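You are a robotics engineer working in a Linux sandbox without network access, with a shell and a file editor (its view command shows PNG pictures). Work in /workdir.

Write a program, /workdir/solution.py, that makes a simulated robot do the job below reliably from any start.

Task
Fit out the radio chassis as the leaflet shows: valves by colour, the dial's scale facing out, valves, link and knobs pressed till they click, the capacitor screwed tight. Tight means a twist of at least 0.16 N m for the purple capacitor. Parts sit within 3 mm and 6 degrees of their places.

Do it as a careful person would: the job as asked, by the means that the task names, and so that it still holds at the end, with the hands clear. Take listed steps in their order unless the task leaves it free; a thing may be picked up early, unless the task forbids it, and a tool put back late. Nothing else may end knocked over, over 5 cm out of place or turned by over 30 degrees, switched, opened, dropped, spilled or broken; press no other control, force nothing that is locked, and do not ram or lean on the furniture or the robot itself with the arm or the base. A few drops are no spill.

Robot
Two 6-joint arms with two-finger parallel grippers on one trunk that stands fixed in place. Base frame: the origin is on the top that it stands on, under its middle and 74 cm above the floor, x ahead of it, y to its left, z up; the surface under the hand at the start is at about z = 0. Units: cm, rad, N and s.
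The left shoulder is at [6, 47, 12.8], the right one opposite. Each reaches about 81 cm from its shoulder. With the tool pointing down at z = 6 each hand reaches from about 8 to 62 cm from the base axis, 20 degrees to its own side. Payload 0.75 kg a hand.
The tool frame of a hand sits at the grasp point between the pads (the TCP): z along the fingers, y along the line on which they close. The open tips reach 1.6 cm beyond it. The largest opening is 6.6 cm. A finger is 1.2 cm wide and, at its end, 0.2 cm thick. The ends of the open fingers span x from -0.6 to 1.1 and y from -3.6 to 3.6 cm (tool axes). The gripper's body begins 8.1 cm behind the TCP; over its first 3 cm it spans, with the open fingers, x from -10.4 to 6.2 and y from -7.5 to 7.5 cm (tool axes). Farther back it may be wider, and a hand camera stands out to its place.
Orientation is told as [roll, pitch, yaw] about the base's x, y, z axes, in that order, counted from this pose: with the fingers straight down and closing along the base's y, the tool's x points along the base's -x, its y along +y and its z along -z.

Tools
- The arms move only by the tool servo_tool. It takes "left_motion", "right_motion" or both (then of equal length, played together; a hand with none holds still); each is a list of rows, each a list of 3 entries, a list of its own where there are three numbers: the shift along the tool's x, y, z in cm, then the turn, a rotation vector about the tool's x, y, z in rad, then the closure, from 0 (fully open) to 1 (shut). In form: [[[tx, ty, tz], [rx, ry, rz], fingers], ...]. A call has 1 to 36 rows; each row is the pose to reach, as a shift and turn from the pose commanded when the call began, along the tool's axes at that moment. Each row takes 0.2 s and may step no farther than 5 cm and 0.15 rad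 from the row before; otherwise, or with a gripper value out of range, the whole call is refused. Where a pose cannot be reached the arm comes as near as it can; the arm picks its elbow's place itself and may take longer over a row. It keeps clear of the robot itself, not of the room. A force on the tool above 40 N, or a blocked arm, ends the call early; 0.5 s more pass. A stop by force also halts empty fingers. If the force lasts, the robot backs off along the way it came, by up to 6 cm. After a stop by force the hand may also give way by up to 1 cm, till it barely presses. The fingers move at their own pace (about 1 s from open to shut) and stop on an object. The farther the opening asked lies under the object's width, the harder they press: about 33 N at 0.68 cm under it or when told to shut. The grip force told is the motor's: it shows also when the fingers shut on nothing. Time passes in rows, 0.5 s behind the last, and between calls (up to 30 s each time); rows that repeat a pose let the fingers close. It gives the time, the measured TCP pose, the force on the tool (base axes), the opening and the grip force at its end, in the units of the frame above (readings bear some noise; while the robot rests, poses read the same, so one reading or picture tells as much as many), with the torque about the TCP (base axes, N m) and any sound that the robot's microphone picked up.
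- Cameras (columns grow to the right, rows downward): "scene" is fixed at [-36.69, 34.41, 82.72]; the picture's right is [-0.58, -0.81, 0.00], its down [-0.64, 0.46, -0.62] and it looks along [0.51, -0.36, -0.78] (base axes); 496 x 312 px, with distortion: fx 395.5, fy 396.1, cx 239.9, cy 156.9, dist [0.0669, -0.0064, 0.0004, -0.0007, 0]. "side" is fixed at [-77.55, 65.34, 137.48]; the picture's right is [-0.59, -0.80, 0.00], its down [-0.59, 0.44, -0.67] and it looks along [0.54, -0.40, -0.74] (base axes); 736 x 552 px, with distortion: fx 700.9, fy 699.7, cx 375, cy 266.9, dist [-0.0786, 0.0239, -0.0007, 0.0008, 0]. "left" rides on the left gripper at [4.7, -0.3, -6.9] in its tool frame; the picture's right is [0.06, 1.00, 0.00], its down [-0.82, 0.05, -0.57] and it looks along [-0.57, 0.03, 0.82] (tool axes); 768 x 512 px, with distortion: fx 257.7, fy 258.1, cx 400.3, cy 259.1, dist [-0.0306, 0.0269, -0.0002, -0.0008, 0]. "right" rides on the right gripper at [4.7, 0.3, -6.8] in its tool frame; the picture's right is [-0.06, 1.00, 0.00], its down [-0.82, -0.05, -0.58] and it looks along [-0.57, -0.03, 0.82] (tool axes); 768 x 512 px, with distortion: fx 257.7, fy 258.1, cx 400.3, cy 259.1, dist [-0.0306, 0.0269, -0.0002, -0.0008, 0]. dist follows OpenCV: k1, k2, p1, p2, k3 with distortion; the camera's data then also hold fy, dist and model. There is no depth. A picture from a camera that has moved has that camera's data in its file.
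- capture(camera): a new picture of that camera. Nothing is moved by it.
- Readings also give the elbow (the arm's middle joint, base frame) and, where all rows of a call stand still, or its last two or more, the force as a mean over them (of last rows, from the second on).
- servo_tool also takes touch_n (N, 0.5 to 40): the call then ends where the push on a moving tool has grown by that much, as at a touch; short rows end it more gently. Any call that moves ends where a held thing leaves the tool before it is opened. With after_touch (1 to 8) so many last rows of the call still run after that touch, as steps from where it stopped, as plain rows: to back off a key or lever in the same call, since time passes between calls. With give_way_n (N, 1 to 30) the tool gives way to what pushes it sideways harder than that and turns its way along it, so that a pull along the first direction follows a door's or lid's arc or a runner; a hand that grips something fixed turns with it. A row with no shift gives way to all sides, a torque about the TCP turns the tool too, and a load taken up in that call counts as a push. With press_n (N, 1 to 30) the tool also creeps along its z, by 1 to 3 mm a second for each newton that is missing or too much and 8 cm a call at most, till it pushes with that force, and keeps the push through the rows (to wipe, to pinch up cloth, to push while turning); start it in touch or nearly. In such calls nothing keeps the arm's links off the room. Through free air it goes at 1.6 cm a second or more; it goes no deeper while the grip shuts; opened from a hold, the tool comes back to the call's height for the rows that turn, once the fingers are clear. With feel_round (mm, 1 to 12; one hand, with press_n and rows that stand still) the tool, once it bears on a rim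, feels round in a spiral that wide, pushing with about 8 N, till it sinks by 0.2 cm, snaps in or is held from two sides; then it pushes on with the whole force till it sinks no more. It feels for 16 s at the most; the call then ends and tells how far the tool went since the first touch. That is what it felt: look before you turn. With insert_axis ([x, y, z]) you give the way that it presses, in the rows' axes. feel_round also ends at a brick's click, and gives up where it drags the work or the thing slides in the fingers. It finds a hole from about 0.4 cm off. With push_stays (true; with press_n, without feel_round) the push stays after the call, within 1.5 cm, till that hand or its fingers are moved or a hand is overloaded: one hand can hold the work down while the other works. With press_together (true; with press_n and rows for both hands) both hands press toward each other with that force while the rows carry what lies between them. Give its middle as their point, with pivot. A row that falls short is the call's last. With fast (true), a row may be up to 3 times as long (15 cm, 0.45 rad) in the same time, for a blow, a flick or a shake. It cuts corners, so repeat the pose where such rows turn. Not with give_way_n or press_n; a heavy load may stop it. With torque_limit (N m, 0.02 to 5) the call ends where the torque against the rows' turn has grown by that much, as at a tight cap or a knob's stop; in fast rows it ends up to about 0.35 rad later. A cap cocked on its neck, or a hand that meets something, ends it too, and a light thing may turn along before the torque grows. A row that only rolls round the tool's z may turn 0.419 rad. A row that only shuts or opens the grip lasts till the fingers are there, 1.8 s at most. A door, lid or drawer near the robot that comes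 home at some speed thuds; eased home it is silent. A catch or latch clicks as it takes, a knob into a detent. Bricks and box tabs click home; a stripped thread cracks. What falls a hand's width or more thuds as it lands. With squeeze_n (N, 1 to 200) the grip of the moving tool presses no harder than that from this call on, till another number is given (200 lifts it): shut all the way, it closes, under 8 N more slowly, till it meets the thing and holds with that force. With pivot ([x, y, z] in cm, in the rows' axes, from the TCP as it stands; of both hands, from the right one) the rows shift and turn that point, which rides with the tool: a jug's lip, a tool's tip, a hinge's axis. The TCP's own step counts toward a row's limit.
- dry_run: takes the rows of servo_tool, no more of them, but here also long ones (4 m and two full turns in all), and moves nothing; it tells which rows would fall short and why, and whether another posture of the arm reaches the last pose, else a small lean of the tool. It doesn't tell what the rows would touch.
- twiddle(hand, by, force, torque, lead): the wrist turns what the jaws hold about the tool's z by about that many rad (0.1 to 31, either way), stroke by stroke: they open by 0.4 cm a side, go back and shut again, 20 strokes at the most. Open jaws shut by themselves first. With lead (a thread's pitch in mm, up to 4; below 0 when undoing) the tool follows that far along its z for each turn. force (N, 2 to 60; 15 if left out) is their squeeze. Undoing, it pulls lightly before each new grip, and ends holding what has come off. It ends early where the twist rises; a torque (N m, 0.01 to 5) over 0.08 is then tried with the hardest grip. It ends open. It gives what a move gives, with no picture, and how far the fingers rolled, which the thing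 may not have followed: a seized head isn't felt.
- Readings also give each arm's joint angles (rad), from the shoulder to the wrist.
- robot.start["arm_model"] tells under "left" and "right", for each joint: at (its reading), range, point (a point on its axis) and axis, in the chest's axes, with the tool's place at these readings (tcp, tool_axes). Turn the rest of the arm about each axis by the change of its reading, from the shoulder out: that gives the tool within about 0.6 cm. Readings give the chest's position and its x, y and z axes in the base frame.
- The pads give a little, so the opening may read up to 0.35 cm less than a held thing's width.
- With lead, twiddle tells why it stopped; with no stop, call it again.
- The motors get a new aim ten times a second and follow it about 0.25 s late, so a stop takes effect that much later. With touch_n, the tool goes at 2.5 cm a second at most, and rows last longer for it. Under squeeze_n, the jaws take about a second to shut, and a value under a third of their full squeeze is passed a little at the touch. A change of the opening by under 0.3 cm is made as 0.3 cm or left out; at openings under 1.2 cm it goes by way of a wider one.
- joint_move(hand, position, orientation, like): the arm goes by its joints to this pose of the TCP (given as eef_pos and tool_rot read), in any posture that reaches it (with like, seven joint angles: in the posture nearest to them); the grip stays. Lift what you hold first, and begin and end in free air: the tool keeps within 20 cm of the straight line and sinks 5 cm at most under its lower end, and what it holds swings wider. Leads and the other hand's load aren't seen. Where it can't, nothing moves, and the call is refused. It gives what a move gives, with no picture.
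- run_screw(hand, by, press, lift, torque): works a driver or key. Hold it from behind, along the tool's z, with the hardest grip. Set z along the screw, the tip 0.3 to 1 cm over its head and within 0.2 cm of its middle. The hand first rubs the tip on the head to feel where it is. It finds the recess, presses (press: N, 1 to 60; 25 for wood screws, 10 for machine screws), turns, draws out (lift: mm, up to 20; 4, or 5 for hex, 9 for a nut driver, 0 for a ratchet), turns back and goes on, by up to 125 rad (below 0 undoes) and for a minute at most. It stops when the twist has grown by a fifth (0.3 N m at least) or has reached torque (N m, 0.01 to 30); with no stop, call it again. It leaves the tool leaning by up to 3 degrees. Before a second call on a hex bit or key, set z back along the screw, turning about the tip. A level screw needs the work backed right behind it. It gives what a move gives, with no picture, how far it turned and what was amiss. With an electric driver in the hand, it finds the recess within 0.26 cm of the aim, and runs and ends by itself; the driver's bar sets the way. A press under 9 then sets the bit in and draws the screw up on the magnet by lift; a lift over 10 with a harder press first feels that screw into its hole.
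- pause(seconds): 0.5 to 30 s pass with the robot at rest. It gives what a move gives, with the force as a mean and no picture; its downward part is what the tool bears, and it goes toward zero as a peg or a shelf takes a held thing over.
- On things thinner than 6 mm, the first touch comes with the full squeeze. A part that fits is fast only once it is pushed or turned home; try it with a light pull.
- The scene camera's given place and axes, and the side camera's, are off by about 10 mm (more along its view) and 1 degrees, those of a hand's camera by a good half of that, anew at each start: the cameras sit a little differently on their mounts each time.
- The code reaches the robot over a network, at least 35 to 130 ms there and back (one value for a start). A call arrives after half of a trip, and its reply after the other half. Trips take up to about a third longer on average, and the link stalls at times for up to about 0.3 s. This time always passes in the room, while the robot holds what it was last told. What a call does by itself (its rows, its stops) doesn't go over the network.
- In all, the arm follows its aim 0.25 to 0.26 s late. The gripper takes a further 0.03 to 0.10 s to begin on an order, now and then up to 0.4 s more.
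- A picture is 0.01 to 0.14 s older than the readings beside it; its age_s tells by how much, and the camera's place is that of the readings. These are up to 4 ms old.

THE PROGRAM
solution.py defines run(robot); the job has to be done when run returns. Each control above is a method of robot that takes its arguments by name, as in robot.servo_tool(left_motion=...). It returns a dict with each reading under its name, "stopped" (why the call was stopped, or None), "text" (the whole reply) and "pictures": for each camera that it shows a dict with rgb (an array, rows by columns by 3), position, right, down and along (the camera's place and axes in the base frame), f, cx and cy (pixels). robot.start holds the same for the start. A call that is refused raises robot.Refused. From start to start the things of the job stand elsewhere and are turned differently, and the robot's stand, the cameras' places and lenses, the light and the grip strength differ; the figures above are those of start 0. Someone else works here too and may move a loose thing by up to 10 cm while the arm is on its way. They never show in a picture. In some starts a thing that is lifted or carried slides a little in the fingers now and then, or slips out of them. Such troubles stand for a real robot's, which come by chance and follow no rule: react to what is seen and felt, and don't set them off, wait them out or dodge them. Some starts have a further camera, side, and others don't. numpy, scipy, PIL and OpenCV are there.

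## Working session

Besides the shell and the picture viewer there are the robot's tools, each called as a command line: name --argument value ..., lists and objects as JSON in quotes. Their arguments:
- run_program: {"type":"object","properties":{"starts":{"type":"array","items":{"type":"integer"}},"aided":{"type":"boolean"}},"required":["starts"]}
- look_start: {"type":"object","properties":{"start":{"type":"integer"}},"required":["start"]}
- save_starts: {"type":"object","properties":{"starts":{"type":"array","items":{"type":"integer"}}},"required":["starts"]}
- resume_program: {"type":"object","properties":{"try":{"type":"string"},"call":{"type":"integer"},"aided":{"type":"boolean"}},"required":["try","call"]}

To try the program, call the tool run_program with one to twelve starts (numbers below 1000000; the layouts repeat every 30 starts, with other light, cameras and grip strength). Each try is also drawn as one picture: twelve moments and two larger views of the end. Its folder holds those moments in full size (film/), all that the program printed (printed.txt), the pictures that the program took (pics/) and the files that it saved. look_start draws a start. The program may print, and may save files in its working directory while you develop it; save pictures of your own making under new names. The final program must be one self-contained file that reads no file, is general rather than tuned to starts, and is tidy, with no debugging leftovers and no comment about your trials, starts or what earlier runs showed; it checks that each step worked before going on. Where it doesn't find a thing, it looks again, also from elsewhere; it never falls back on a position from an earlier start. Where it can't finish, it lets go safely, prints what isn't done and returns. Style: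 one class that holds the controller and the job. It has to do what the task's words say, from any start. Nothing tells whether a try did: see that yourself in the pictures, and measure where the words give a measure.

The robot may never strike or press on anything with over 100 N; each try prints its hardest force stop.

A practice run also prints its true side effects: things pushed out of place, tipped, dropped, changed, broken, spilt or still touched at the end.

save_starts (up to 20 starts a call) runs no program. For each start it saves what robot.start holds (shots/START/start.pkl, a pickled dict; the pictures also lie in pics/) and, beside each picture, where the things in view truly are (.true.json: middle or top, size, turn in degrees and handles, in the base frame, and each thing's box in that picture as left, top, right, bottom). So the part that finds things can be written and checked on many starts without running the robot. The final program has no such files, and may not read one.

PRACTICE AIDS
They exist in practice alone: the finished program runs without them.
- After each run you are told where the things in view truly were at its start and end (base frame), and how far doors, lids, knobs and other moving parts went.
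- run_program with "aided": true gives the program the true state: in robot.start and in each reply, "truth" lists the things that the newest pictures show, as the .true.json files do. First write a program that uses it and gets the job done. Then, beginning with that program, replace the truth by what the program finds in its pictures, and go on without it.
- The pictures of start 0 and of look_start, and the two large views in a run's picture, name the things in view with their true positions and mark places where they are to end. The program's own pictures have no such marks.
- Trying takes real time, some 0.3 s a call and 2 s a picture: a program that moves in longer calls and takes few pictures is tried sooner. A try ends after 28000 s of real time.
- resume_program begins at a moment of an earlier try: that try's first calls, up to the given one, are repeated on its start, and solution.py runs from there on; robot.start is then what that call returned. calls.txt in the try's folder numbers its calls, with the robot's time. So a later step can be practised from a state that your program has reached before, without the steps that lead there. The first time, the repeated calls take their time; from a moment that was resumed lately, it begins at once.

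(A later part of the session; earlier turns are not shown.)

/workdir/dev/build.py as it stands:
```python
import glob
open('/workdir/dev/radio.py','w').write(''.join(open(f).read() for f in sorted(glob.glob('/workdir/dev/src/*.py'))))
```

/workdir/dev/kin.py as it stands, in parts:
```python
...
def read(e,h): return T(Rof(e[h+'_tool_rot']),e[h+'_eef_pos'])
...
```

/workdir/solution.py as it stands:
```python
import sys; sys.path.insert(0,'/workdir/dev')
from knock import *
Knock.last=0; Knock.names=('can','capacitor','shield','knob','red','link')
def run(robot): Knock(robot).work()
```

```bash
cd /workdir; cat dev/aid.py dev/knock.py dev/dat.py dev/sk2.py dev/ly.py dev/pl.py dev/ed.py dev/mont.py; for s in 0 1 2 4 9 13; do echo == $s; cat runs/022_start$s/say.txt | cut -c1-220 | tail -60; done | head -300
```

```text
"""development harness: logs everything; the truth can stand in for perception"""
import sys,time,traceback; sys.path.insert(0,'/workdir/dev')
from radio import *; import radio; from rec import say; import pickle
NAMES={'coil can':'can','capacitor':'capacitor','link':'link','shield':'shield','dial plate':'dial','knob':'knob',**{c+' radio':c for c in VALVES}}
def name_of(t): return next((v for k,v in NAMES.items() if k in t['name']),None)
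def pose_of(t,y0): return upright(t['centre'][0]-19,t['centre'][1]-y0,t['foot_top_z'][0],np.radians(t['yaw']+90))
def yaw_of(T): return np.arctan2(-T[0,1],T[1,1])
def wrap(a,p): return (a+p/2)%p-p/2
class Log(RadioFitter):
    def __init__(s,robot):
        s.n=0; s.truth=robot.start.get('truth',[]); s.shot=None; s.t=0; super().__init__(robot)
    @property
    def y0(s): return round(-s.base[1,3]/5)*5
    def call(s,name,**k):
        rep=super().call(name,**k); s.n+=1; s.t=rep.get('time',s.t)
        if name=='capture': s.truth=rep.get('truth',[]); s.shot=rep['pictures'][k['camera']]
        elif name!='dry_run':
            if rep.get('stopped'): say('   STOP',s.n,rep['stopped'][:150])
            if s.verbose: say('      CALL',s.n,name,re.sub(r'\s+',' ',rep['text'])[:s.verbose])
            if rep.get('heard'): say('   HEARD',s.n,rep['heard'])
        return rep
    def snap(s,arm):
        p=super().snap(arm); p.truth=s.truth; p.n=s.n; p.shot=s.shot; return p
    def keep(s,p,tag,**k):
        d=dict(tag=tag,n=p.n,shot={**p.shot,'rgb':cv2.imencode('.png',p.shot['rgb'][...,::-1])[1]},pose=p.pose,cam=s.camera(p.arm),gap=p.gap,hand=p.arm.hand,truth=p.truth,y0=s.y0,base=s.base,
               parts=[(q.name,q.pose,q.fitted) for q in s.parts],local=p.arm.local,held=p.arm.held if p.arm.part else None,holding=p.arm.part and p.arm.part.name,fixtures={k:tuple(f) for k,f in s.fixtures.items()},**k)
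        with open('data.pkl','ab') as f: pickle.dump(d,f)
    def true(s,name,at,truth=None):
        c=[t for t in (s.truth if truth is None else truth) if name_of(t)==name]
        return min(c,key=lambda t:np.linalg.norm((pose_of(t,s.y0)-at)[:3,3])) if c else None
    def survey(s,arm,*a,**k):
        P=super().survey(arm,*a,**k)
        for p in P: s.keep(p,'survey')
        return P
    def choose(s,name,seat):
        t=time.process_time(); p=super().choose(name,seat)
        say(f"PLAN {name} {'' if p.final else 'relay '}{p.arm.hand} lean {np.arcsin(-p.grasp[2,0]):.2f} yaw {np.degrees(yaw_of(p.pick@p.grasp)):.0f}/{np.degrees(yaw_of(p.seat@p.grasp)):.0f} cost {p.cost:.1f} from",p.pick[:3,3],f'call {s.n} t {s.t:.0f} cpu {time.process_time()-t:.1f}/{time.process_time():.0f}'); return p
    def refer(s,p):
        g=p.pose; ok=super().refer(p); T=s.where(p.arm)
        say('   refer',ok and f'{p.fit.hits} {p.fit.share:.2f}','shift',(p.pose@inverse(g)@T-T)[:3,3],'rot',six(p.pose@inverse(g))[3:]*57); return ok
    def seat(s,arm,foot,*a):
        ok=super().seat(arm,foot,*a); say('   seat',ok,(s.where(arm)@arm.held-foot)[:3,3],'force',s.state[arm.hand+'_contact_force']); return ok
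    def press(s,arm,foot,force):
        r=super().press(arm,foot,force); say('      press',force,(s.where(arm)@arm.held-foot)[:3,3],s.state[arm.hand+'_contact_force']); return r
    def screw(s,arm):
        s.twists=[]; super().screw(arm); say('   twists',s.twists[-22:])
    def command(s,arm,aims,**o):
        r=super().command(arm,aims,**o)
        if hasattr(s,'twists'): s.twists.append(r[arm.hand+'_moment'][2])
        return r
    def sink(s,arm,foot,h):
        ok=super().sink(arm,foot,h); say('      sink',ok,'to',round(h,2),'off',(s.where(arm)@arm.held-foot)[:2,3],'z',round(s.foot_height(arm),2)); return ok
    def slot_in(s,arm,foot,plan):
        ok=super().slot_in(arm,foot,plan); say('      slot',ok,(s.where(arm)@arm.held-foot)[:3,3],s.state[arm.hand+'_contact_force']); return ok
    def sight_dial(s,p,pose,pivot):
        real=radio.locate
        def spy(v,name,g,*a):
            q,r=real(v,name,g,*a)
            if v is not p: s.keep(v,'watch',name='dial',guess=g,pivot=pivot)
            t=s.true('dial',q); C=t and np.array([*(np.array(t['centre'][:2])-(19,s.y0)),np.mean(t['foot_top_z'])])-apply(q,2.75*UP)
            say('      own' if v is p else '      watch',f'{r:.2f}','shift',(q-g)[:3,3],'tilt',np.degrees(np.arcsin(q[2,1])).round(1),'true-est',C,t and t['tilt']); return q,r
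        radio.locate=spy
        try: return super().sight_dial(p,pose,pivot)
        finally: radio.locate=real
    def fit(s,name,place):
        for a in s.arms.values(): a.picture.shot=None
        if s.skip: s.skip-=1; return
        A={h:{k:v for k,v in vars(a).items() if k not in('picture','sightings')} for h,a in s.arms.items()}
        with open('state.pkl','ab') as f: pickle.dump((s.n,s.step,dict(arms=A,base=s.base,parts=s.parts,fixtures={k:tuple(f) for k,f in s.fixtures.items()})),f)
        say('STEP',s.step,name,'call',s.n); s.step+=1
        if s.step<=s.last: super().fit(name,place)
    skip=step=verbose=0; last=99; resume=None
    def get_ready(s):
        if not s.resume: return super().get_ready()
        with open(f'/workdir/runs/{s.resume[0]}/state.pkl','rb') as f:
            while True:
                n,step,d=pickle.load(f)
                if n>=s.resume[1]: break
        s.n=n; s.skip=s.step=step; s.base=d['base']; s.parts=d['parts']; s.fixtures={k:Solid(*x) for k,x in d['fixtures'].items()}
        for h,a in d['arms'].items(): a.setdefault('jolted',False); a.setdefault('post','parked' if a.get('parked') else None); s.arms[h]=SimpleNamespace(**a,sightings=[])
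        for a in s.arms.values(): s.snap(a)
    def new_arm(s,hand): return None if s.resume else super().new_arm(hand)
    def let_go(s,plan):
        a=plan.arm; say('TROUBLE',s.n,repr(sys.exc_info()[1]),'gap',s.gap(a),'off pick',(s.where(a)-plan.pick@plan.grasp)[:3,3],'joints',s.joints(a),'lead',a.lead*100,'force',s.state[a.hand+'_contact_force']); super().let_go(plan)
    def work(s):
        try: super().work()
        except Exception: say(traceback.format_exc()); raise
        say('END t',s.t,'calls',s.n,'cpu',time.process_time(),'fitted',sum(p.fitted for p in s.parts))
    def diff(s,name,pose,truth=None,T=None):
        t=s.true(name,pose,truth)
        if t is None: return ''
        if lying(pose) or t['tilt']>45: return f"true-est mid {np.array(t['centre'])-(19,s.y0,0)-apply(pose,KINDS[name].height/2*UP)} top {np.degrees(np.arctan2(pose[1,2],pose[0,2])):.0f} est tilt {np.degrees(np.arccos(pose[2,2])):.0f} true yaw {t['yaw']} tilt {t['tilt']}"
        q=pose_of(t,s.y0); d=(q-pose)[:3,3]; k=KINDS[name]
        return f"true-est {d if T is None else d@T[:3,:3]}"+(f" dyaw {np.degrees(wrap(yaw_of(q)-yaw_of(pose),2*np.pi/k.turns)):.1f}" if k.turns<5 else '')+f" tilt {t['tilt']}"
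    def take_stock(s,pictures,*a,**k):
        old=list(s.parts); t=time.process_time(); super().take_stock(pictures,*a,**k); T=[t for p in pictures for t in p.truth]
        for p in s.parts:
            if not any(p is q for q in old): say('   found',p.name,p.pose[:3,3],s.diff(p.name,p.pose,T))
        say('STOCK missing',[n for n in SIGNS if s.missing(n)],list(s.fixtures),'cpu',round(time.process_time()-t,1))
    def take(s,plan):
        real=radio.relocate
        def spy(p,name,pose,reach):
            q,r=real(p,name,pose,reach); s.keep(p,'close' if reach>1 else 'low',name=name,guess=pose)
            say('   look',p.n,reach,f'{r:.2f}','shift',(q-pose)[:3,3],s.diff(name,q)); return q,r
        radio.relocate=spy
        try: super().take(plan)
        finally: radio.relocate=real
    def sight_held(s,p):
        arm=p.arm; T=s.where(arm); now=T@arm.held; over=hasattr(p,'fit'); name=arm.part.name
        s.keep(p,'over' if over else 'held',name=name,guess=now); super().sight_held(p); new=T@arm.held
        say('   held',p.n,'over' if over else 'free',f'{rate(p,name,new)[0]:.2f}','shift',(new-now)[:3,3],'lean',np.degrees(six(T@arm.held@inverse(T@arm.taken))[3:]@T[:3,:3]).round(1),s.diff(name,new),'gap',s.gap(arm))
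    def is_home(s,arm,part):
        g=part.pose; ok=super().is_home(arm,part); p=arm.picture; s.keep(p,'home',name=part.name,guess=g)
        say('   HOME',part.name,ok,f'{rate(p,part.name,part.pose)[0]:.2f}',(part.pose-g)[:3,3],s.diff(part.name,g)); return ok
    def look_around(s,name,plan,count):
        say('LOOK',name,count,repr(sys.exc_info()[1])); super().look_around(name,plan,count)
"""development: lays parts down at random, forgets them, and then does the job"""
from aid import *
class Knock(Log):
    names=('can','capacitor','shield'); surveys=3
    def get_ready(s):
        super().get_ready()
        if s.resume: return
        r=np.random.default_rng(int(abs(s.parts[0].pose[0,3])*100)); gone=[]
        for name in s.names:
            part=next(p for p in s.parts if p.name==name and not lying(p.pose)); real=s.grasps; x,y=part.pose[:2,3]
            s.grasps=lambda part,final:real(SimpleNamespace(name=part.name,pose=on_its_side(part.name,0,0,0)),False)
            for _ in range(60):
                spot=on_its_side(name,np.clip(x+r.normal()*6,-16,18),np.clip(y+r.normal()*6,-42,42),r.uniform(0,6.28))
                if distances(apply(spot,part_points(name))[None]+UP,s.solids(part)).min()<.9: continue
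                plan=next((p for p in s.plans(part,spot,False)[:8] if p.cost<9 and s.feasible(p,1.2)),None)
                if plan: break
            del s.grasps
            if not plan: say('cannot lay',name); continue
            plan.pick,plan.seat=plan.pick.pose,plan.place.pose; say('LAY',name,plan.arm.hand,np.arcsin(-plan.grasp[2,0]).round(2),spot[:3,3],'top',np.degrees(np.arctan2(spot[1,2],spot[0,2])).round())
            try: s.take(plan); s.put(plan); gone.append(part)
            except Trouble: s.let_go(plan)
        for k in range(s.surveys):
            for arm in s.arms.values(): s.survey(arm,k)
        for part in gone: say('   laid',part.name,part.pose[:3,3],'top',np.degrees(np.arctan2(part.pose[1,2],part.pose[0,2])).round()); s.lose(part)
        with open('laid.pkl','wb') as f: pickle.dump([(p.name,p.pose) for p in gone],f)
import sys,glob,pickle; sys.path.insert(0,'/workdir/dev')
from radio import *; import radio; from aid import name_of,pose_of,yaw_of,wrap; from mont import mont
np.set_printoptions(suppress=True,precision=2,linewidth=200)
def raw(run):
    with open(f'/workdir/runs/{run}/data.pkl','rb') as f:
        while True:
            try: yield pickle.load(f)
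            except EOFError: return
class F(RadioFitter):
    def __init__(s): pass
    def camera(s,arm): return arm.cam
def pic(d,run=''):
    p=develop({**d['shot'],'rgb':cv2.imdecode(d['shot']['rgb'],1)[...,::-1]}); vars(p).update({k:v for k,v in d.items() if k!='shot'})
    p.run=run; p.whole=p.clear; p.arm=SimpleNamespace(cam=d['cam'],hand=d['hand'],sightings=[]); p.clear=F().finger_mask(p,p.gap); p.angles=None; return p
def data(runs,want=lambda d:True):
    for run in sorted(r.split('/')[-1] for g in runs.split(',') for r in glob.glob(f'/workdir/runs/{g}*')):
        try:
            for d in raw(run+'/'[:0]):
                if want(d): yield pic(d,run)
        except FileNotFoundError: pass
def show(p,X,half=70,k=2.5,rows=None,pose=None,gam=.8,text=None,col=(0,255,0)):
    u=pixels(p,apply(inverse(p.pose),X)); M=np.array([[-k,0,k*(half+u[0])],[0,-k,k*(half+u[1])]])
    o=cv2.warpAffine(p.rgb,M,(int(2*half*k),)*2,flags=cv2.INTER_CUBIC); o=np.ascontiguousarray((255*(np.clip(o,0,255)/255)**gam).astype(np.uint8)[...,::-1])
    if rows is not None:
        for q in pixels(p,apply(inverse(p.pose)@(np.eye(4) if pose is None else pose),rows[:,:3])):
            x,y=(M@[*q,1]).round().astype(int)
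            if 0<=x<o.shape[1]-1 and 0<=y<o.shape[0]-1: o[y:y+(1+(k>1.6)),x:x+(1+(k>1.6))]=col
    if text: cv2.putText(o,text,(3,13),0,0.45,(0,255,255),1)
    return o
"""seek on logged surveys, as the program does it"""
from dat import *
import multiprocessing as mp
def one(run):
    try: P=[pic(d) for d in raw(run) if d['tag']=='survey' and d['n']<50]
    except FileNotFoundError: return run,''
    y0=P[0].y0; T=[t for p in P for t in p.truth]; out=''
    s=F(); s.base=P[-1].base; s.parts=[]; s.fixtures={}; s.arms={1:1,-1:-1}; s.shoulder=lambda a:apply(s.base,(6,47*a,12.8)); s.take_stock(P)
    for q in s.parts:
        c=[t for t in T if name_of(t)==q.name]
        t=min(c,key=lambda t:np.linalg.norm((pose_of(t,y0)-q.pose)[:2,3])); g=pose_of(t,y0); d=np.linalg.norm((g-q.pose)[:2,3])
        dy=np.degrees(wrap(yaw_of(g)-yaw_of(q.pose),2*np.pi/KINDS[q.name].turns))
        if d>0.8 or q.name=='dial' or q.name=='can' and abs(dy)>6: out+=f' {q.name} {d:.2f} {dy:.0f};'
    return run,out+f' missing {[n for n in SIGNS if s.missing(n)]}'
if __name__=='__main__':
    runs=sorted(r.split('/')[-1] for g in sys.argv[1].split(',') for r in glob.glob(f'/workdir/runs/{g}*'))
    with mp.Pool(2) as pool:
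        for run,out in pool.imap(one,runs): print(run,out)
"""offline: plans for lying parts"""
from pl import *
import multiprocessing as mp
def lie(name,x,y,yaw): k=KINDS[name]; return upright(x,y,k.width/2,yaw)@frame(axes=spin((0,np.pi/2,0)))@frame((0,0,-k.height/2))
def one(a):
    n,step=a; r=np.random.default_rng(n*20+step); s=make(n); name,place=STEPS[step]
    for nm,pl in STEPS[:step]:
        q=next(p for p in s.parts if p.name==nm and not getattr(p,'fitted')); q.pose=upright(*pl,KINDS[nm].seat); q.fitted=True
    c=[p for p in s.parts if p.name==name and not p.fitted]; part=c[0]
    s.parts=[p for p in s.parts if not any(p is q for q in c[1:])]; x,y=part.pose[:2,3]
    for _ in range(99):
        yaw=r.uniform(0,6.28); d=r.uniform(3,6); P=lie(name,x+d*np.cos(yaw),y+d*np.sin(yaw),yaw+r.normal()*.3)
        if distances(apply(P,part_points(name))[None],s.solids(part)[1:]).min()>.1: break
    part.pose=P; t=time.time(); out=f'{n} {name} at {apply(P,3*UP)[:2].round(0)} top {np.degrees(np.arctan2(P[1,2],P[0,2])):.0f}: '
    try:
        for _ in range(4):
            p=s.choose(name,upright(*place,KINDS[name].seat)); q=s.angles_for(p.arm,p.pick@p.grasp); w=s.angles_for(p.arm,p.seat@p.grasp)
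            out+=f"{p.arm.hand[0]} {"LAY " if lying(p.seat) else ""}{'F' if p.final else 'relay'+str(p.seat[:3,3].round(0))} lean {np.arcsin(-p.grasp[2,0]):.2f} cost {p.cost:.1f} wrist {q[3:5].round(1)}>{w[3:5].round(1)}; "
            part.pose=p.seat
            if p.final: break
    except Trouble as e: out+='FAIL '+str(e)
    return out+f' {time.time()-t:.0f}s'
if __name__=='__main__':
    with mp.Pool(2) as pool:
        for o in pool.imap(one,[(n,st) for st in eval(sys.argv[1]) for n in range(int(sys.argv[2]))]): print(o)
"""offline planner on all layouts"""
import sys,glob,json,pickle,time; sys.path.insert(0,'/workdir/dev')
from radio import *; import radio; from aid import name_of,pose_of,yaw_of
np.set_printoptions(suppress=True,precision=2,linewidth=200)
def truth(n):
    d={}
    for f in glob.glob(f'/workdir/shots/{n%30}/pics/*.true.json'):
        for t in json.load(open(f))['things']: d[(t['name'],tuple(t['centre']))]=t
< truncated lines 222-332 >
... shift [0.   0.04 0.07] lean [ 0.2 -1.   0.3] true-est mid [0.33 0.22 0.09] top -78 est tilt 91 true yaw 11.0 tilt 90 gap 3.02
      sink False to 1.0 off [-0.02  0.13] z 1.48
      press 3 [-0.01  0.13 -0.13] [-2.1, 0.1, 7.8]
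   seat True [-0.01  0.13 -0.13] force [-2.1, 0.1, 7.8]
LAY shield left -0.92 [-8.03 21.17  1.9 ] top 165.0
   look 80 1.2 0.47 shift [ 0.16 -0.02 -0.07] true-est [0.16 0.16 0.07] tilt 0
   look 85 0.45 0.44 shift [ 0.02  0.01 -0.04] true-est [0.13 0.15 0.11] tilt 0
   held 89 free 0.25 shift [ 0.11 -0.03 -0.05] lean [-0.1  0.7 -0.2] true-est [ 0.04 -0.04  0.09] tilt 0 gap 3.59
   refer False shift [ 0. -0. -0.] rot [0. 0. 0.]
   held 92 free 0.38 shift [0.01 0.01 0.04] lean [-0.1  0.6 -0.2] true-est mid [ 0.06  0.04 -0.1 ] top 165 est tilt 90 true yaw 74.0 tilt 90 gap 3.59
   refer False shift [ 0. -0. -0.] rot [0. 0. 0.]
   held 97 free 0.37 shift [0.03 0.01 0.05] lean [-0.1  0.6 -0.2] true-est mid [ 0.13  0.04 -0.02] top 165 est tilt 90 true yaw 74.0 tilt 90 gap 3.59
      sink False to 1.3 off [ 0.13 -0.19] z 1.81
      press 3 [ 0.13 -0.19 -0.11] [3.0, -2.2, 7.5]
   seat True [ 0.13 -0.19 -0.11] force [3.0, -2.2, 7.5]
LAY knob right 0.8 [-12.7  -20.29   1.45] top 160.0
   look 125 1.2 0.66 shift [-0.23  0.47  0.26] true-est [ 0.32 -0.48 -0.26] tilt 0
   look 127 1.2 0.64 shift [-0.02  0.03  0.01] true-est [ 0.34 -0.52 -0.26] tilt 0
   look 130 0.45 0.35 shift [-0.14  0.01  0.04] true-est [ 0.48 -0.52 -0.3 ] tilt 0
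   held 134 free 0.32 shift [ 0.2  -0.02  0.04] lean [-0.   0.3  0. ] true-est [ 0.15 -0.41 -0.21] tilt 0 gap 2.79
   refer False shift [ 0. -0.  0.] rot [0. 0. 0.]
   held 137 free 0.54 shift [ 0.1  -0.03  0.23] lean [-0.   0.8  0. ] true-est mid [ 0.23 -0.5  -0.25] top 160 est tilt 91 true yaw 70.0 tilt 91 gap 2.79
   refer False shift [-0.  0.  0.] rot [0. 0. 0.]
   held 142 free 0.54 shift [ 0.    0.01 -0.04] lean [-0.  1.  0.] true-est mid [ 0.29 -0.48 -0.26] top 160 est tilt 90 true yaw 70.0 tilt 90 gap 2.79
      sink False to 0.85 off [0.11 0.09] z 1.49
      press 3 [0.12 0.11 0.03] [0.0, 3.0, 8.3]
   seat True [0.12 0.11 0.03] force [0.0, 3.0, 8.3]
LAY red left 0.95 [13.1  30.42  1.5 ] top -8.0
   look 163 1.2 0.32 shift [-0.12  0.05 -0.03] true-est [ 0.28 -0.04  0.03] tilt 0
   look 166 0.45 0.44 shift [ 0.06  0.02 -0.01] true-est [ 0.22 -0.06  0.05] tilt 0
   held 170 free 0.52 shift [-0.13  0.05  0.06] lean [ 0.   0.5 -0. ] true-est [ 0.3   0.03 -0.05] tilt 0 gap 2.6
   refer False shift [-0.  0. -0.] rot [0. 0. 0.]
   held 172 free 0.32 shift [-0.18 -0.09 -0.09] lean [ 0.   0.7 -0. ] true-est mid [-0.05 -0.39 -0.04] top -9 est tilt 90 true yaw -102.0 tilt 89 gap 2.6
   refer False shift [-0. -0. -0.] rot [0. 0. 0.]
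   held 176 free 0.33 shift [0.02 0.02 0.07] lean [ 0.   0.6 -0. ] true-est mid [ 0.01 -0.35 -0.09] top -8 est tilt 90 true yaw -101.0 tilt 89 gap 2.6
      sink False to 0.9 off [ 0.08 -0.02] z 1.48
      press 3 [ 0.08 -0.03 -0.02] [-3.9, 1.0, 8.1]
   seat True [ 0.08 -0.03 -0.02] force [-3.9, 1.0, 8.1]
cannot lay link
   laid capacitor [ 17.38 -29.08   1.6 ] top -78.0
   laid shield [-8.03 21.17  1.9 ] top 165.0
   laid knob [-12.7  -20.29   1.45] top 160.0
   laid red [13.1  30.42  1.5 ] top -8.0
STEP 0 can call 247
STEP 1 can call 247
STEP 2 capacitor call 247
STEP 3 link call 247
STEP 4 yellow call 247
STEP 5 green call 247
STEP 6 red call 247
STEP 7 white call 247
STEP 8 blue call 247
STEP 9 shield call 247
STEP 10 dial call 247
STEP 11 knob call 247
STEP 12 knob call 247
STEP 13 knob call 247
END t 426.5 calls 248 cpu 45.285073185 fitted 0
== 2
   refer False shift [-0.  0. -0.] rot [0. 0. 0.]
   held 113 free 0.30 shift [-0.03 -0.02  0.03] lean [ 0.1 -0.5  0.1] true-est mid [-0.04  0.07 -0.15] top 14 est tilt 90 true yaw -75.0 tilt 90 gap 3.58
   refer False shift [-0.  0. -0.] rot [0. 0. 0.]
   held 116 free 0.31 shift [-0.03 -0.01  0.04] lean [ 0.1 -0.6  0.1] true-est mid [-0.08 -0.03 -0.2 ] top 14 est tilt 90 true yaw -75.0 tilt 90 gap 3.58
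      sink False to 1.3 off [-0.04 -0.27] z 1.99
      press 3 [ 0.09 -0.07  0.01] [-0.2, -1.5, 1.9]
   seat True [ 0.09 -0.07  0.01] force [-0.2, -1.5, 1.9]
LAY knob right 0.8 [-13.12 -16.51   1.45] top 164.0
   look 130 1.2 0.58 shift [-0.08  0.34  0.15] true-est [ 0.21 -0.33 -0.15] tilt 0
   look 133 0.45 0.43 shift [-0.03 -0.04  0.06] true-est [ 0.25 -0.29 -0.21] tilt 0
   held 139 free 0.29 shift [-0.02 -0.02 -0.01] lean [-0.  -0.3  0. ] true-est [ 0.16 -0.26 -0.23] tilt 1 gap 2.75
   refer False shift [0. 0. 0.] rot [0. 0. 0.]
   held 142 free 0.54 shift [ 0.12 -0.08 -0.03] lean [-0.   0.3  0. ] true-est mid [ 0.05 -0.2  -0.21] top 164 est tilt 91 true yaw 73.0 tilt 91 gap 2.75
   refer False shift [-0.  0.  0.] rot [0. 0. 0.]
   held 147 free 0.55 shift [-0.   -0.   -0.01] lean [-0.   0.5  0. ] true-est mid [ 0.07 -0.3  -0.19] top 164 est tilt 90 true yaw 73.0 tilt 90 gap 2.75
      sink False to 0.85 off [0.06 0.04] z 1.58
      press 3 [0.07 0.04 0.13] [-0.2, 0.7, 9.7]
   seat True [0.07 0.04 0.13] force [-0.2, 0.7, 9.7]
LAY red left 0.95 [13.71 33.26  1.5 ] top -15.0
   look 164 1.2 0.32 shift [0.19 0.03 0.04] true-est [-0.14 -0.   -0.04] tilt 0
   look 167 0.45 0.44 shift [ 0.04  0.11 -0.03] true-est [-0.17 -0.11 -0.01] tilt 0
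   held 171 free 0.51 shift [-0.04 -0.03  0.04] lean [ 0.   0.4 -0.1] true-est [-0.11 -0.05 -0.07] tilt 1 gap 2.59
   refer False shift [ 0. -0.  0.] rot [0. 0. 0.]
   held 174 free 0.40 shift [-0.16  0.03  0.13] lean [ 0.1  0.8 -0. ] true-est mid [-0.06 -0.12 -0.12] top -15 est tilt 90 true yaw -106.0 tilt 90 gap 2.59
   refer False shift [ 0. -0.  0.] rot [0. 0. 0.]
   held 178 free 0.39 shift [-0.03 -0.01  0.03] lean [ 0.1  0.9 -0. ] true-est mid [-0.03 -0.14 -0.05] top -15 est tilt 90 true yaw -105.0 tilt 90 gap 2.59
      sink False to 0.9 off [ 0.1  -0.07] z 1.56
      press 3 [ 0.1  -0.06  0.06] [-3.9, 1.5, 8.9]
   seat True [ 0.1  -0.06  0.06] force [-3.9, 1.5, 8.9]
LAY link left -0.92 [11.44 20.16  1.25] top 26.0
   look 191 1.2 0.49 shift [0.03 0.1  0.08] true-est [-0.04 -0.04 -0.08] tilt 0
   look 196 0.45 0.35 shift [-0.02  0.03  0.01] true-est [-0.02 -0.08 -0.09] tilt 0
   held 200 free 0.41 shift [-0.07  0.08 -0.04] lean [ 0. -0.  0.] true-est [ 0.03 -0.08 -0.16] tilt 0 gap 2.34
   refer 34 0.47 shift [0.04 0.03 0.  ] rot [-0.25  0.22 -0.04]
   held 202 over 0.28 shift [-0.06 -0.    0.06] lean [0.  0.  0.1] true-est mid [-0.22 -0.26 -0.17] top 27 est tilt 90 true yaw -63.0 tilt 90 gap 2.34
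   refer 33 0.47 shift [ 0.03 -0.02 -0.08] rot [0.11 0.28 0.04]
   held 207 over 0.29 shift [-0.04  0.02  0.05] lean [ 0.  -0.   0.1] true-est mid [-0.18 -0.13 -0.07] top 27 est tilt 90 true yaw -63.0 tilt 90 gap 2.34
      sink False to 0.65 off [0.01 0.07] z 1.31
      press 3 [0.01 0.06 0.07] [-1.2, 0.9, 7.7]
   seat True [0.01 0.06 0.07] force [-1.2, 0.9, 7.7]
   laid can [ 10.04 -33.57   1.55] top -75.0
   laid shield [-19.2   24.84   1.9 ] top 14.0
   laid knob [-13.12 -16.51   1.45] top 164.0
   laid red [13.71 33.26  1.5 ] top -15.0
   laid link [11.44 20.16  1.25] top 26.0
STEP 0 can call 272
STEP 1 can call 272
STEP 2 capacitor call 272
STEP 3 link call 272
STEP 4 yellow call 272
STEP 5 green call 272
STEP 6 red call 272
STEP 7 white call 272
STEP 8 blue call 272
STEP 9 shield call 272
STEP 10 dial call 272
STEP 11 knob call 272
STEP 12 knob call 272
STEP 13 knob call 272
END t 450.0 calls 273 cpu 47.008712182 fitted 0
== 4
   found knob [-10.16 -27.1    0.  ] true-est [ 0.16 -0.    0.  ] tilt 0
   found knob [-16.32 -29.8    0.  ] true-est [ 0.12 -0.    0.  ] tilt 0
   found knob [-20.77 -19.22   0.  ] true-est [ 0.17 -0.08  0.  ] tilt 0
   found shield [-19.29  18.47   0.  ] true-est [-0.01  0.03  0.  ] tilt 0
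   found link [ 1.7  22.01  0.9 ] true-est [-0.1  -0.01  0.  ] tilt 0
   found red [ 0.26 28.09  0.9 ] true-est [-0.06  0.01  0.  ] tilt 0
   found yellow [ 5.11 35.51  0.9 ] true-est [-0.11 -0.01  0.  ] tilt 0
   found green [-1.05 34.16  0.9 ] true-est [-0.05 -0.06  0.  ] tilt 0
   found blue [ 7.65 23.35  0.9 ] true-est [-0.05 -0.05  0.  ] tilt 0
   found white [ 6.4 29.4  0.9] true-est [-0.1 -0.   0. ] tilt 0
STOCK missing [] ['leaflet', 'dial block', 'valve block'] cpu 24.1
LAY can right -0.92 [  5.33 -31.11   1.55] top -76.0
   look 48 1.2 0.07 shift [-1.39  0.69  0.  ] true-est [-3.07  4.77 -0.  ] dyaw -9.8 tilt 0
TROUBLE 48 Lost('the can is not where it was') gap 4.49 off pick [-0.28  0.2   4.37] joints [0.41 0.46 1.7  0.1  1.92 0.12] lead [-0.25 -0.   -0.87 -0.35  0.35  0.24] force [-3.9, -2.7, 1.1]
LAY capacitor right -0.92 [ 17.61 -37.64   1.6 ] top -83.0
   look 55 1.2 0.43 shift [-0.   -0.04 -0.06] true-est [0.05 0.18 0.06] tilt 0
   look 60 0.45 0.39 shift [0.06 0.03 0.21] true-est [-0.02  0.15 -0.15] tilt 0
   STOP 64 stopped in row 2 (right hand): the held thing left the tool; the commanded pose is now the measured one
TROUBLE 64 Trouble('stopped in row 2 (right hand): the held thing left the tool; the commanded pose is now the measured one') gap 0.0 off pick [-0.03 -0.    5.02] joints [0.28 0.31 1.9  0.02 1.85 0.04] lead [-0.    0.93 
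LAY shield left -0.8 [-11.23  19.54   1.9 ] top 159.0
   look 73 1.2 0.52 shift [-0.07  0.3   0.01] true-est [ 0.06 -0.27 -0.01] tilt 0
   look 76 0.45 0.51 shift [ 0.05 -0.01 -0.06] true-est [ 0.01 -0.26  0.05] tilt 0
   held 81 free 0.42 shift [-0.06  0.03  0.03] lean [-0.2 -0.1 -0.2] true-est [ 0.07 -0.2  -0.01] tilt 0 gap 3.68
   refer False shift [-0.  0.  0.] rot [0. 0. 0.]
   held 84 free 0.26 shift [-0.02 -0.01  0.07] lean [-0.2 -0.5 -0.2] true-est mid [0.13 0.02 0.11] top 158 est tilt 90 true yaw 68.0 tilt 90 gap 3.68
   refer False shift [-0. -0.  0.] rot [0. 0. 0.]
   held 87 free 0.26 shift [0.04 0.01 0.04] lean [-0.2 -0.8 -0.2] true-est mid [ 0.19 -0.08  0.16] top 159 est tilt 90 true yaw 68.0 tilt 90 gap 3.68
      sink True to 1.3 off [ 0.06 -0.1 ] z 1.59
      press 3 [ 0.07 -0.13 -0.32] [1.1, -1.2, 9.7]
   seat True [ 0.07 -0.13 -0.32] force [1.1, -1.2, 9.7]
LAY knob right 0.8 [ -5.85 -26.04   1.45] top 177.0
   look 104 1.2 0.58 shift [-0.    0.06  0.11] true-est [ 0.16 -0.07 -0.11] tilt 0
   look 107 0.45 0.47 shift [ 0.13 -0.02 -0.06] true-est [ 0.03 -0.04 -0.05] tilt 0
   held 111 free 0.29 shift [ 0.01 -0.06  0.11] lean [-0.   0.4  0. ] true-est [ 0.06 -0.07 -0.12] tilt 0 gap 2.73
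   refer False shift [0. 0. 0.] rot [0. 0. 0.]
   held 114 free 0.50 shift [0.09 0.   0.03] lean [-0.   0.2  0. ] true-est mid [-0.05 -0.18 -0.12] top 177 est tilt 90 true yaw 88.0 tilt 90 gap 2.73
   refer False shift [0. 0. 0.] rot [0. 0. 0.]
   held 118 free 0.51 shift [0.01 0.   0.03] lean [-0.   0.2  0. ] true-est mid [-0.02 -0.19 -0.14] top 177 est tilt 90 true yaw 87.0 tilt 90 gap 2.73
      sink False to 0.85 off [0.16 0.11] z 1.42
      press 3 [ 0.17  0.12 -0.03] [0.6, 2.3, 7.8]
   seat True [ 0.17  0.12 -0.03] force [0.6, 2.3, 7.8]
cannot lay red
cannot lay link
   laid shield [-11.23  19.54   1.9 ] top 159.0
   laid knob [ -5.85 -26.04   1.45] top 177.0
STEP 0 can call 179
STEP 1 can call 179
STEP 2 capacitor call 179
STEP 3 link call 179
STEP 4 yellow call 179
STEP 5 green call 179
STEP 6 red call 179
STEP 7 white call 179
STEP 8 blue call 179
STEP 9 shield call 179
STEP 10 dial call 179
STEP 11 knob call 179
STEP 12 knob call 179
STEP 13 knob call 179
END t 336.7 calls 180 cpu 38.673112415 fitted 0
== 9
   held 64 free 0.62 shift [-0.02 -0.01  0.05] lean [0.1 0.1 0.1] true-est mid [-0.03 -0.03 -0.02] top 40 est tilt 90 true yaw -62.0 tilt 90 gap 2.98
      sink False to 0.95 off [-0.13  0.01] z 1.5
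      press 3 [-0.13  0.01 -0.05] [-1.0, -0.9, 8.5]
   seat True [-0.13  0.01 -0.05] force [-1.0, -0.9, 8.5]
LAY capacitor right 1.1 [ 17.64 -43.45   1.6 ] top 151.0
   look 78 1.2 0.52 shift [0.09 0.2  0.13] true-est [-0.02 -0.05 -0.13] tilt 0
   look 80 0.45 0.40 shift [-0.15 -0.18 -0.03] true-est [ 0.13  0.13 -0.1 ] tilt 0
   held 84 free 0.32 shift [0.11 0.1  0.05] lean [-0.   0.1  0.1] true-est [-0.07 -0.03 -0.07] tilt 1 gap 3.04
   refer False shift [0. 0. 0.] rot [0. 0. 0.]
   held 88 free 0.48 shift [ 0.02  0.02 -0.05] lean [-0.   0.1  0.1] true-est mid [-0.16 -0.07 -0.22] top 151 est tilt 90 true yaw -120.0 tilt 90 gap 3.04
   refer False shift [ 0. -0.  0.] rot [0. 0. 0.]
   held 93 free 0.49 shift [-0.    0.02  0.03] lean [-0.   0.2  0.1] true-est mid [-0.2  -0.01 -0.13] top 151 est tilt 90 true yaw -120.0 tilt 90 gap 3.04
      sink False to 1.0 off [0.36 0.01] z 1.69
      press 3 [0.28 0.   0.04] [4.9, 0.4, 8.2]
   seat True [0.28 0.   0.04] force [4.9, 0.4, 8.2]
LAY shield left -0.92 [-18.34  22.45   1.9 ] top 45.0
   look 111 1.2 0.46 shift [0.14 0.1  0.12] true-est [ 0.09  0.19 -0.12] tilt 0
   look 115 0.45 0.45 shift [ 0.04 -0.07 -0.02] true-est [ 0.04  0.26 -0.11] tilt 0
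   held 119 free 0.27 shift [ 0.06  0.06 -0.07] lean [0.1 0.6 0.1] true-est [ 0.14  0.02 -0.06] tilt 0 gap 3.67
   refer False shift [0. 0. 0.] rot [0. 0. 0.]
   held 121 free 0.24 shift [ 0.03 -0.08  0.01] lean [0.1 0.3 0.1] true-est mid [ 0.1   0.21 -0.13] top 45 est tilt 90 true yaw -45.0 tilt 90 gap 3.67
   refer False shift [0. 0. 0.] rot [0. 0. 0.]
   held 126 free 0.28 shift [ 0.04 -0.    0.04] lean [0.1 0.1 0.1] true-est mid [ 0.05  0.29 -0.17] top 45 est tilt 90 true yaw -45.0 tilt 90 gap 3.67
   refer False shift [0. 0. 0.] rot [0. 0. 0.]
   held 128 free 0.29 shift [0.01 0.03 0.06] lean [ 0.  -0.5  0.1] true-est mid [ 0.06  0.24 -0.13] top 45 est tilt 91 true yaw -45.0 tilt 90 gap 3.67
      sink False to 1.3 off [-0.07  0.02] z 2.13
      press 3 [-0.25  0.62  0.25] [0.1, 0.3, -3.9]
   seat True [-0.25  0.62  0.25] force [0.1, 0.3, -3.9]
LAY knob right 0.8 [-15.   -26.59   1.45] top 180.0
   look 152 1.2 0.67 shift [0.12 0.   0.08] true-est [-0.04  0.04 -0.08] tilt 0
   look 157 0.45 0.38 shift [ 0.08 -0.12 -0.02] true-est [-0.13  0.16 -0.06] tilt 0
   held 161 free 0.34 shift [-0.   -0.02  0.05] lean [-0.   0.2  0. ] true-est [-0.17  0.08 -0.06] tilt 0 gap 2.73
   refer False shift [-0.  0.  0.] rot [0. 0. 0.]
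   held 164 free 0.55 shift [0.1  0.02 0.08] lean [-0.   0.2  0. ] true-est mid [-0.08 -0.06 -0.08] top 180 est tilt 90 true yaw 91.0 tilt 90 gap 2.73
   refer False shift [ 0. -0.  0.] rot [0. 0. 0.]
   held 166 free 0.53 shift [-0.01 -0.    0.  ] lean [-0.   0.3  0. ] true-est mid [-0.05 -0.04 -0.02] top 180 est tilt 90 true yaw 92.0 tilt 89 gap 2.73
      sink False to 0.85 off [ 0.01 -0.08] z 1.43
      press 3 [ 0.02 -0.08 -0.04] [-1.2, -0.4, 12.1]
   seat True [ 0.02 -0.08 -0.04] force [-1.2, -0.4, 12.1]
cannot lay red
cannot lay link
   laid can [  3.35 -37.16   1.55] top 40.0
   laid capacitor [ 17.64 -43.45   1.6 ] top 151.0
   laid shield [-18.34  22.45   1.9 ] top 45.0
   laid knob [-15.   -26.59   1.45] top 180.0
STEP 0 can call 227
STEP 1 can call 227
STEP 2 capacitor call 227
STEP 3 link call 227
STEP 4 yellow call 227
STEP 5 green call 227
STEP 6 red call 227
STEP 7 white call 227
STEP 8 blue call 227
STEP 9 shield call 227
```

```bash
cd /workdir; (cd dev && python build.py); cp dev/radio.py solution.py; rm -rf /tmp/src_023; cp -r dev/src /tmp/src_023; python -c "import ast;ast.parse(open('solution.py').read())"; cat dev/pl.py | tail -28; cat dev/ed.py dev/mont.py
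```

```text
    d={}
    for f in glob.glob(f'/workdir/shots/{n%30}/pics/*.true.json'):
        for t in json.load(open(f))['things']: d[(t['name'],tuple(t['centre']))]=t
    return list(d.values())
class P(RadioFitter):
    def passes(s,arm,path): return True
    def where(s,arm): return arm.now
    def joints(s,arm): return s.angles_for(arm,arm.now)
    def marks_in_view(s,*a): return 90
    def park(s,arm): arm.now=s.base@tool((24,arm.side*44,24))
def make(n,y0=None,seed=None):
    s=P(SimpleNamespace(start=pickle.load(open(f'/workdir/shots/{n%30}/start.pkl','rb')))); T=truth(n)
    if y0 is None: y0=next((t['centre'][1] for t in T if 'chassis' in t['name']),None)
    if y0 is None: y0=Y0[n%30]
    s.y0=y0; s.base=frame((-19,-y0,0))
    for a in s.arms.values():
        if seed is not None: r=np.random.default_rng(seed+n); a.errors=r.normal(size=12)*np.array([0.02, 0.012, 0.012, 0.04, 0.03, 0.07, 0.004, 0.004, 0.004, 0.6, 0.6, 0.15])*.7
        s.park(a); a.picture=develop(s.robot.start['pictures'][a.hand]); a.picture.whole=a.picture.clear; a.picture.arm=a
    for t in T:
        if name_of(t) and all(np.linalg.norm((p.pose-pose_of(t,y0))[:3,3])>1 for p in s.parts): s.parts.append(SimpleNamespace(name=name_of(t),pose=pose_of(t,y0),fitted=False))
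        if 'dial plate' in t['name']: p=pose_of(t,y0); p[2,3]=0; s.fixtures['dial block']=Solid(p,(4.5,14.5,2))
        if 'leaflet' in t['name']: s.fixtures['leaflet']=Solid(pose_of(t,y0)@frame((-9.65,0,0))@LEANING@frame((0.5,0,0)),(1,42,30))
    return s
Y0={5:0,11:0,15:5,18:0,20:0,21:0,23:10,25:0,26:0,28:0,29:5}
if __name__=='__main__':
    for n in range(30):
        T=truth(n); b=[t for t in T if 'valve block' in t['name']]
        print(n,[t['centre'][:2] for t in T if 'chassis' in t['name']],b and (b[0]['centre'][:2],b[0]['yaw']),[(name_of(t)[:2],*[round(x) for x in t['centre'][:2]]) for t in T if name_of(t) in (*VALVES,'link')])
import subprocess
def sub(f,a,b,n=1):
    import glob; f=glob.glob(f'/workdir/dev/src/{f}*')[0]
    s=open(f).read(); assert s.count(a)>=1,(f,a); assert n==0 or s.count(a)==n,(s.count(a),a); open(f,'w').write(s.replace(a,b))
def cut(f,a,b,new=''):
    import glob; f=glob.glob(f'/workdir/dev/src/{f}*')[0]
    s=open(f).read(); i=s.index(a); j=s.index(b,i+1) if b else len(s); open(f,'w').write(s[:i]+new+s[j:])
import atexit; atexit.register(lambda:subprocess.run(['python','/workdir/dev/build.py']))
import sys,cv2,numpy as np
def mont(files,out,cols=3,scale=1.0,labels=None):
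    ims=[cv2.imread(f) if isinstance(f,str) else f for f in files]
    h=max(i.shape[0] for i in ims); w=max(i.shape[1] for i in ims)
    rows=(len(ims)+cols-1)//cols
    M=np.zeros((rows*h,cols*w,3),np.uint8)
    for k,i in enumerate(ims):
        r,c=divmod(k,cols); M[r*h:r*h+i.shape[0],c*w:c*w+i.shape[1]]=i
        if labels: cv2.putText(M,str(labels[k]),(c*w+4,r*h+18),0,0.6,(0,255,255),2)
    if scale!=1: M=cv2.resize(M,None,fx=scale,fy=scale,interpolation=cv2.INTER_AREA if scale<1 else cv2.INTER_CUBIC)
    cv2.imwrite(out,M)
if __name__=='__main__':
    mont(sys.argv[4:],sys.argv[1],int(sys.argv[2]),float(sys.argv[3]),labels=[f.split('/')[-1][:-4] if 'shots' not in f else f.split('/')[1] for f in sys.argv[4:]])
```

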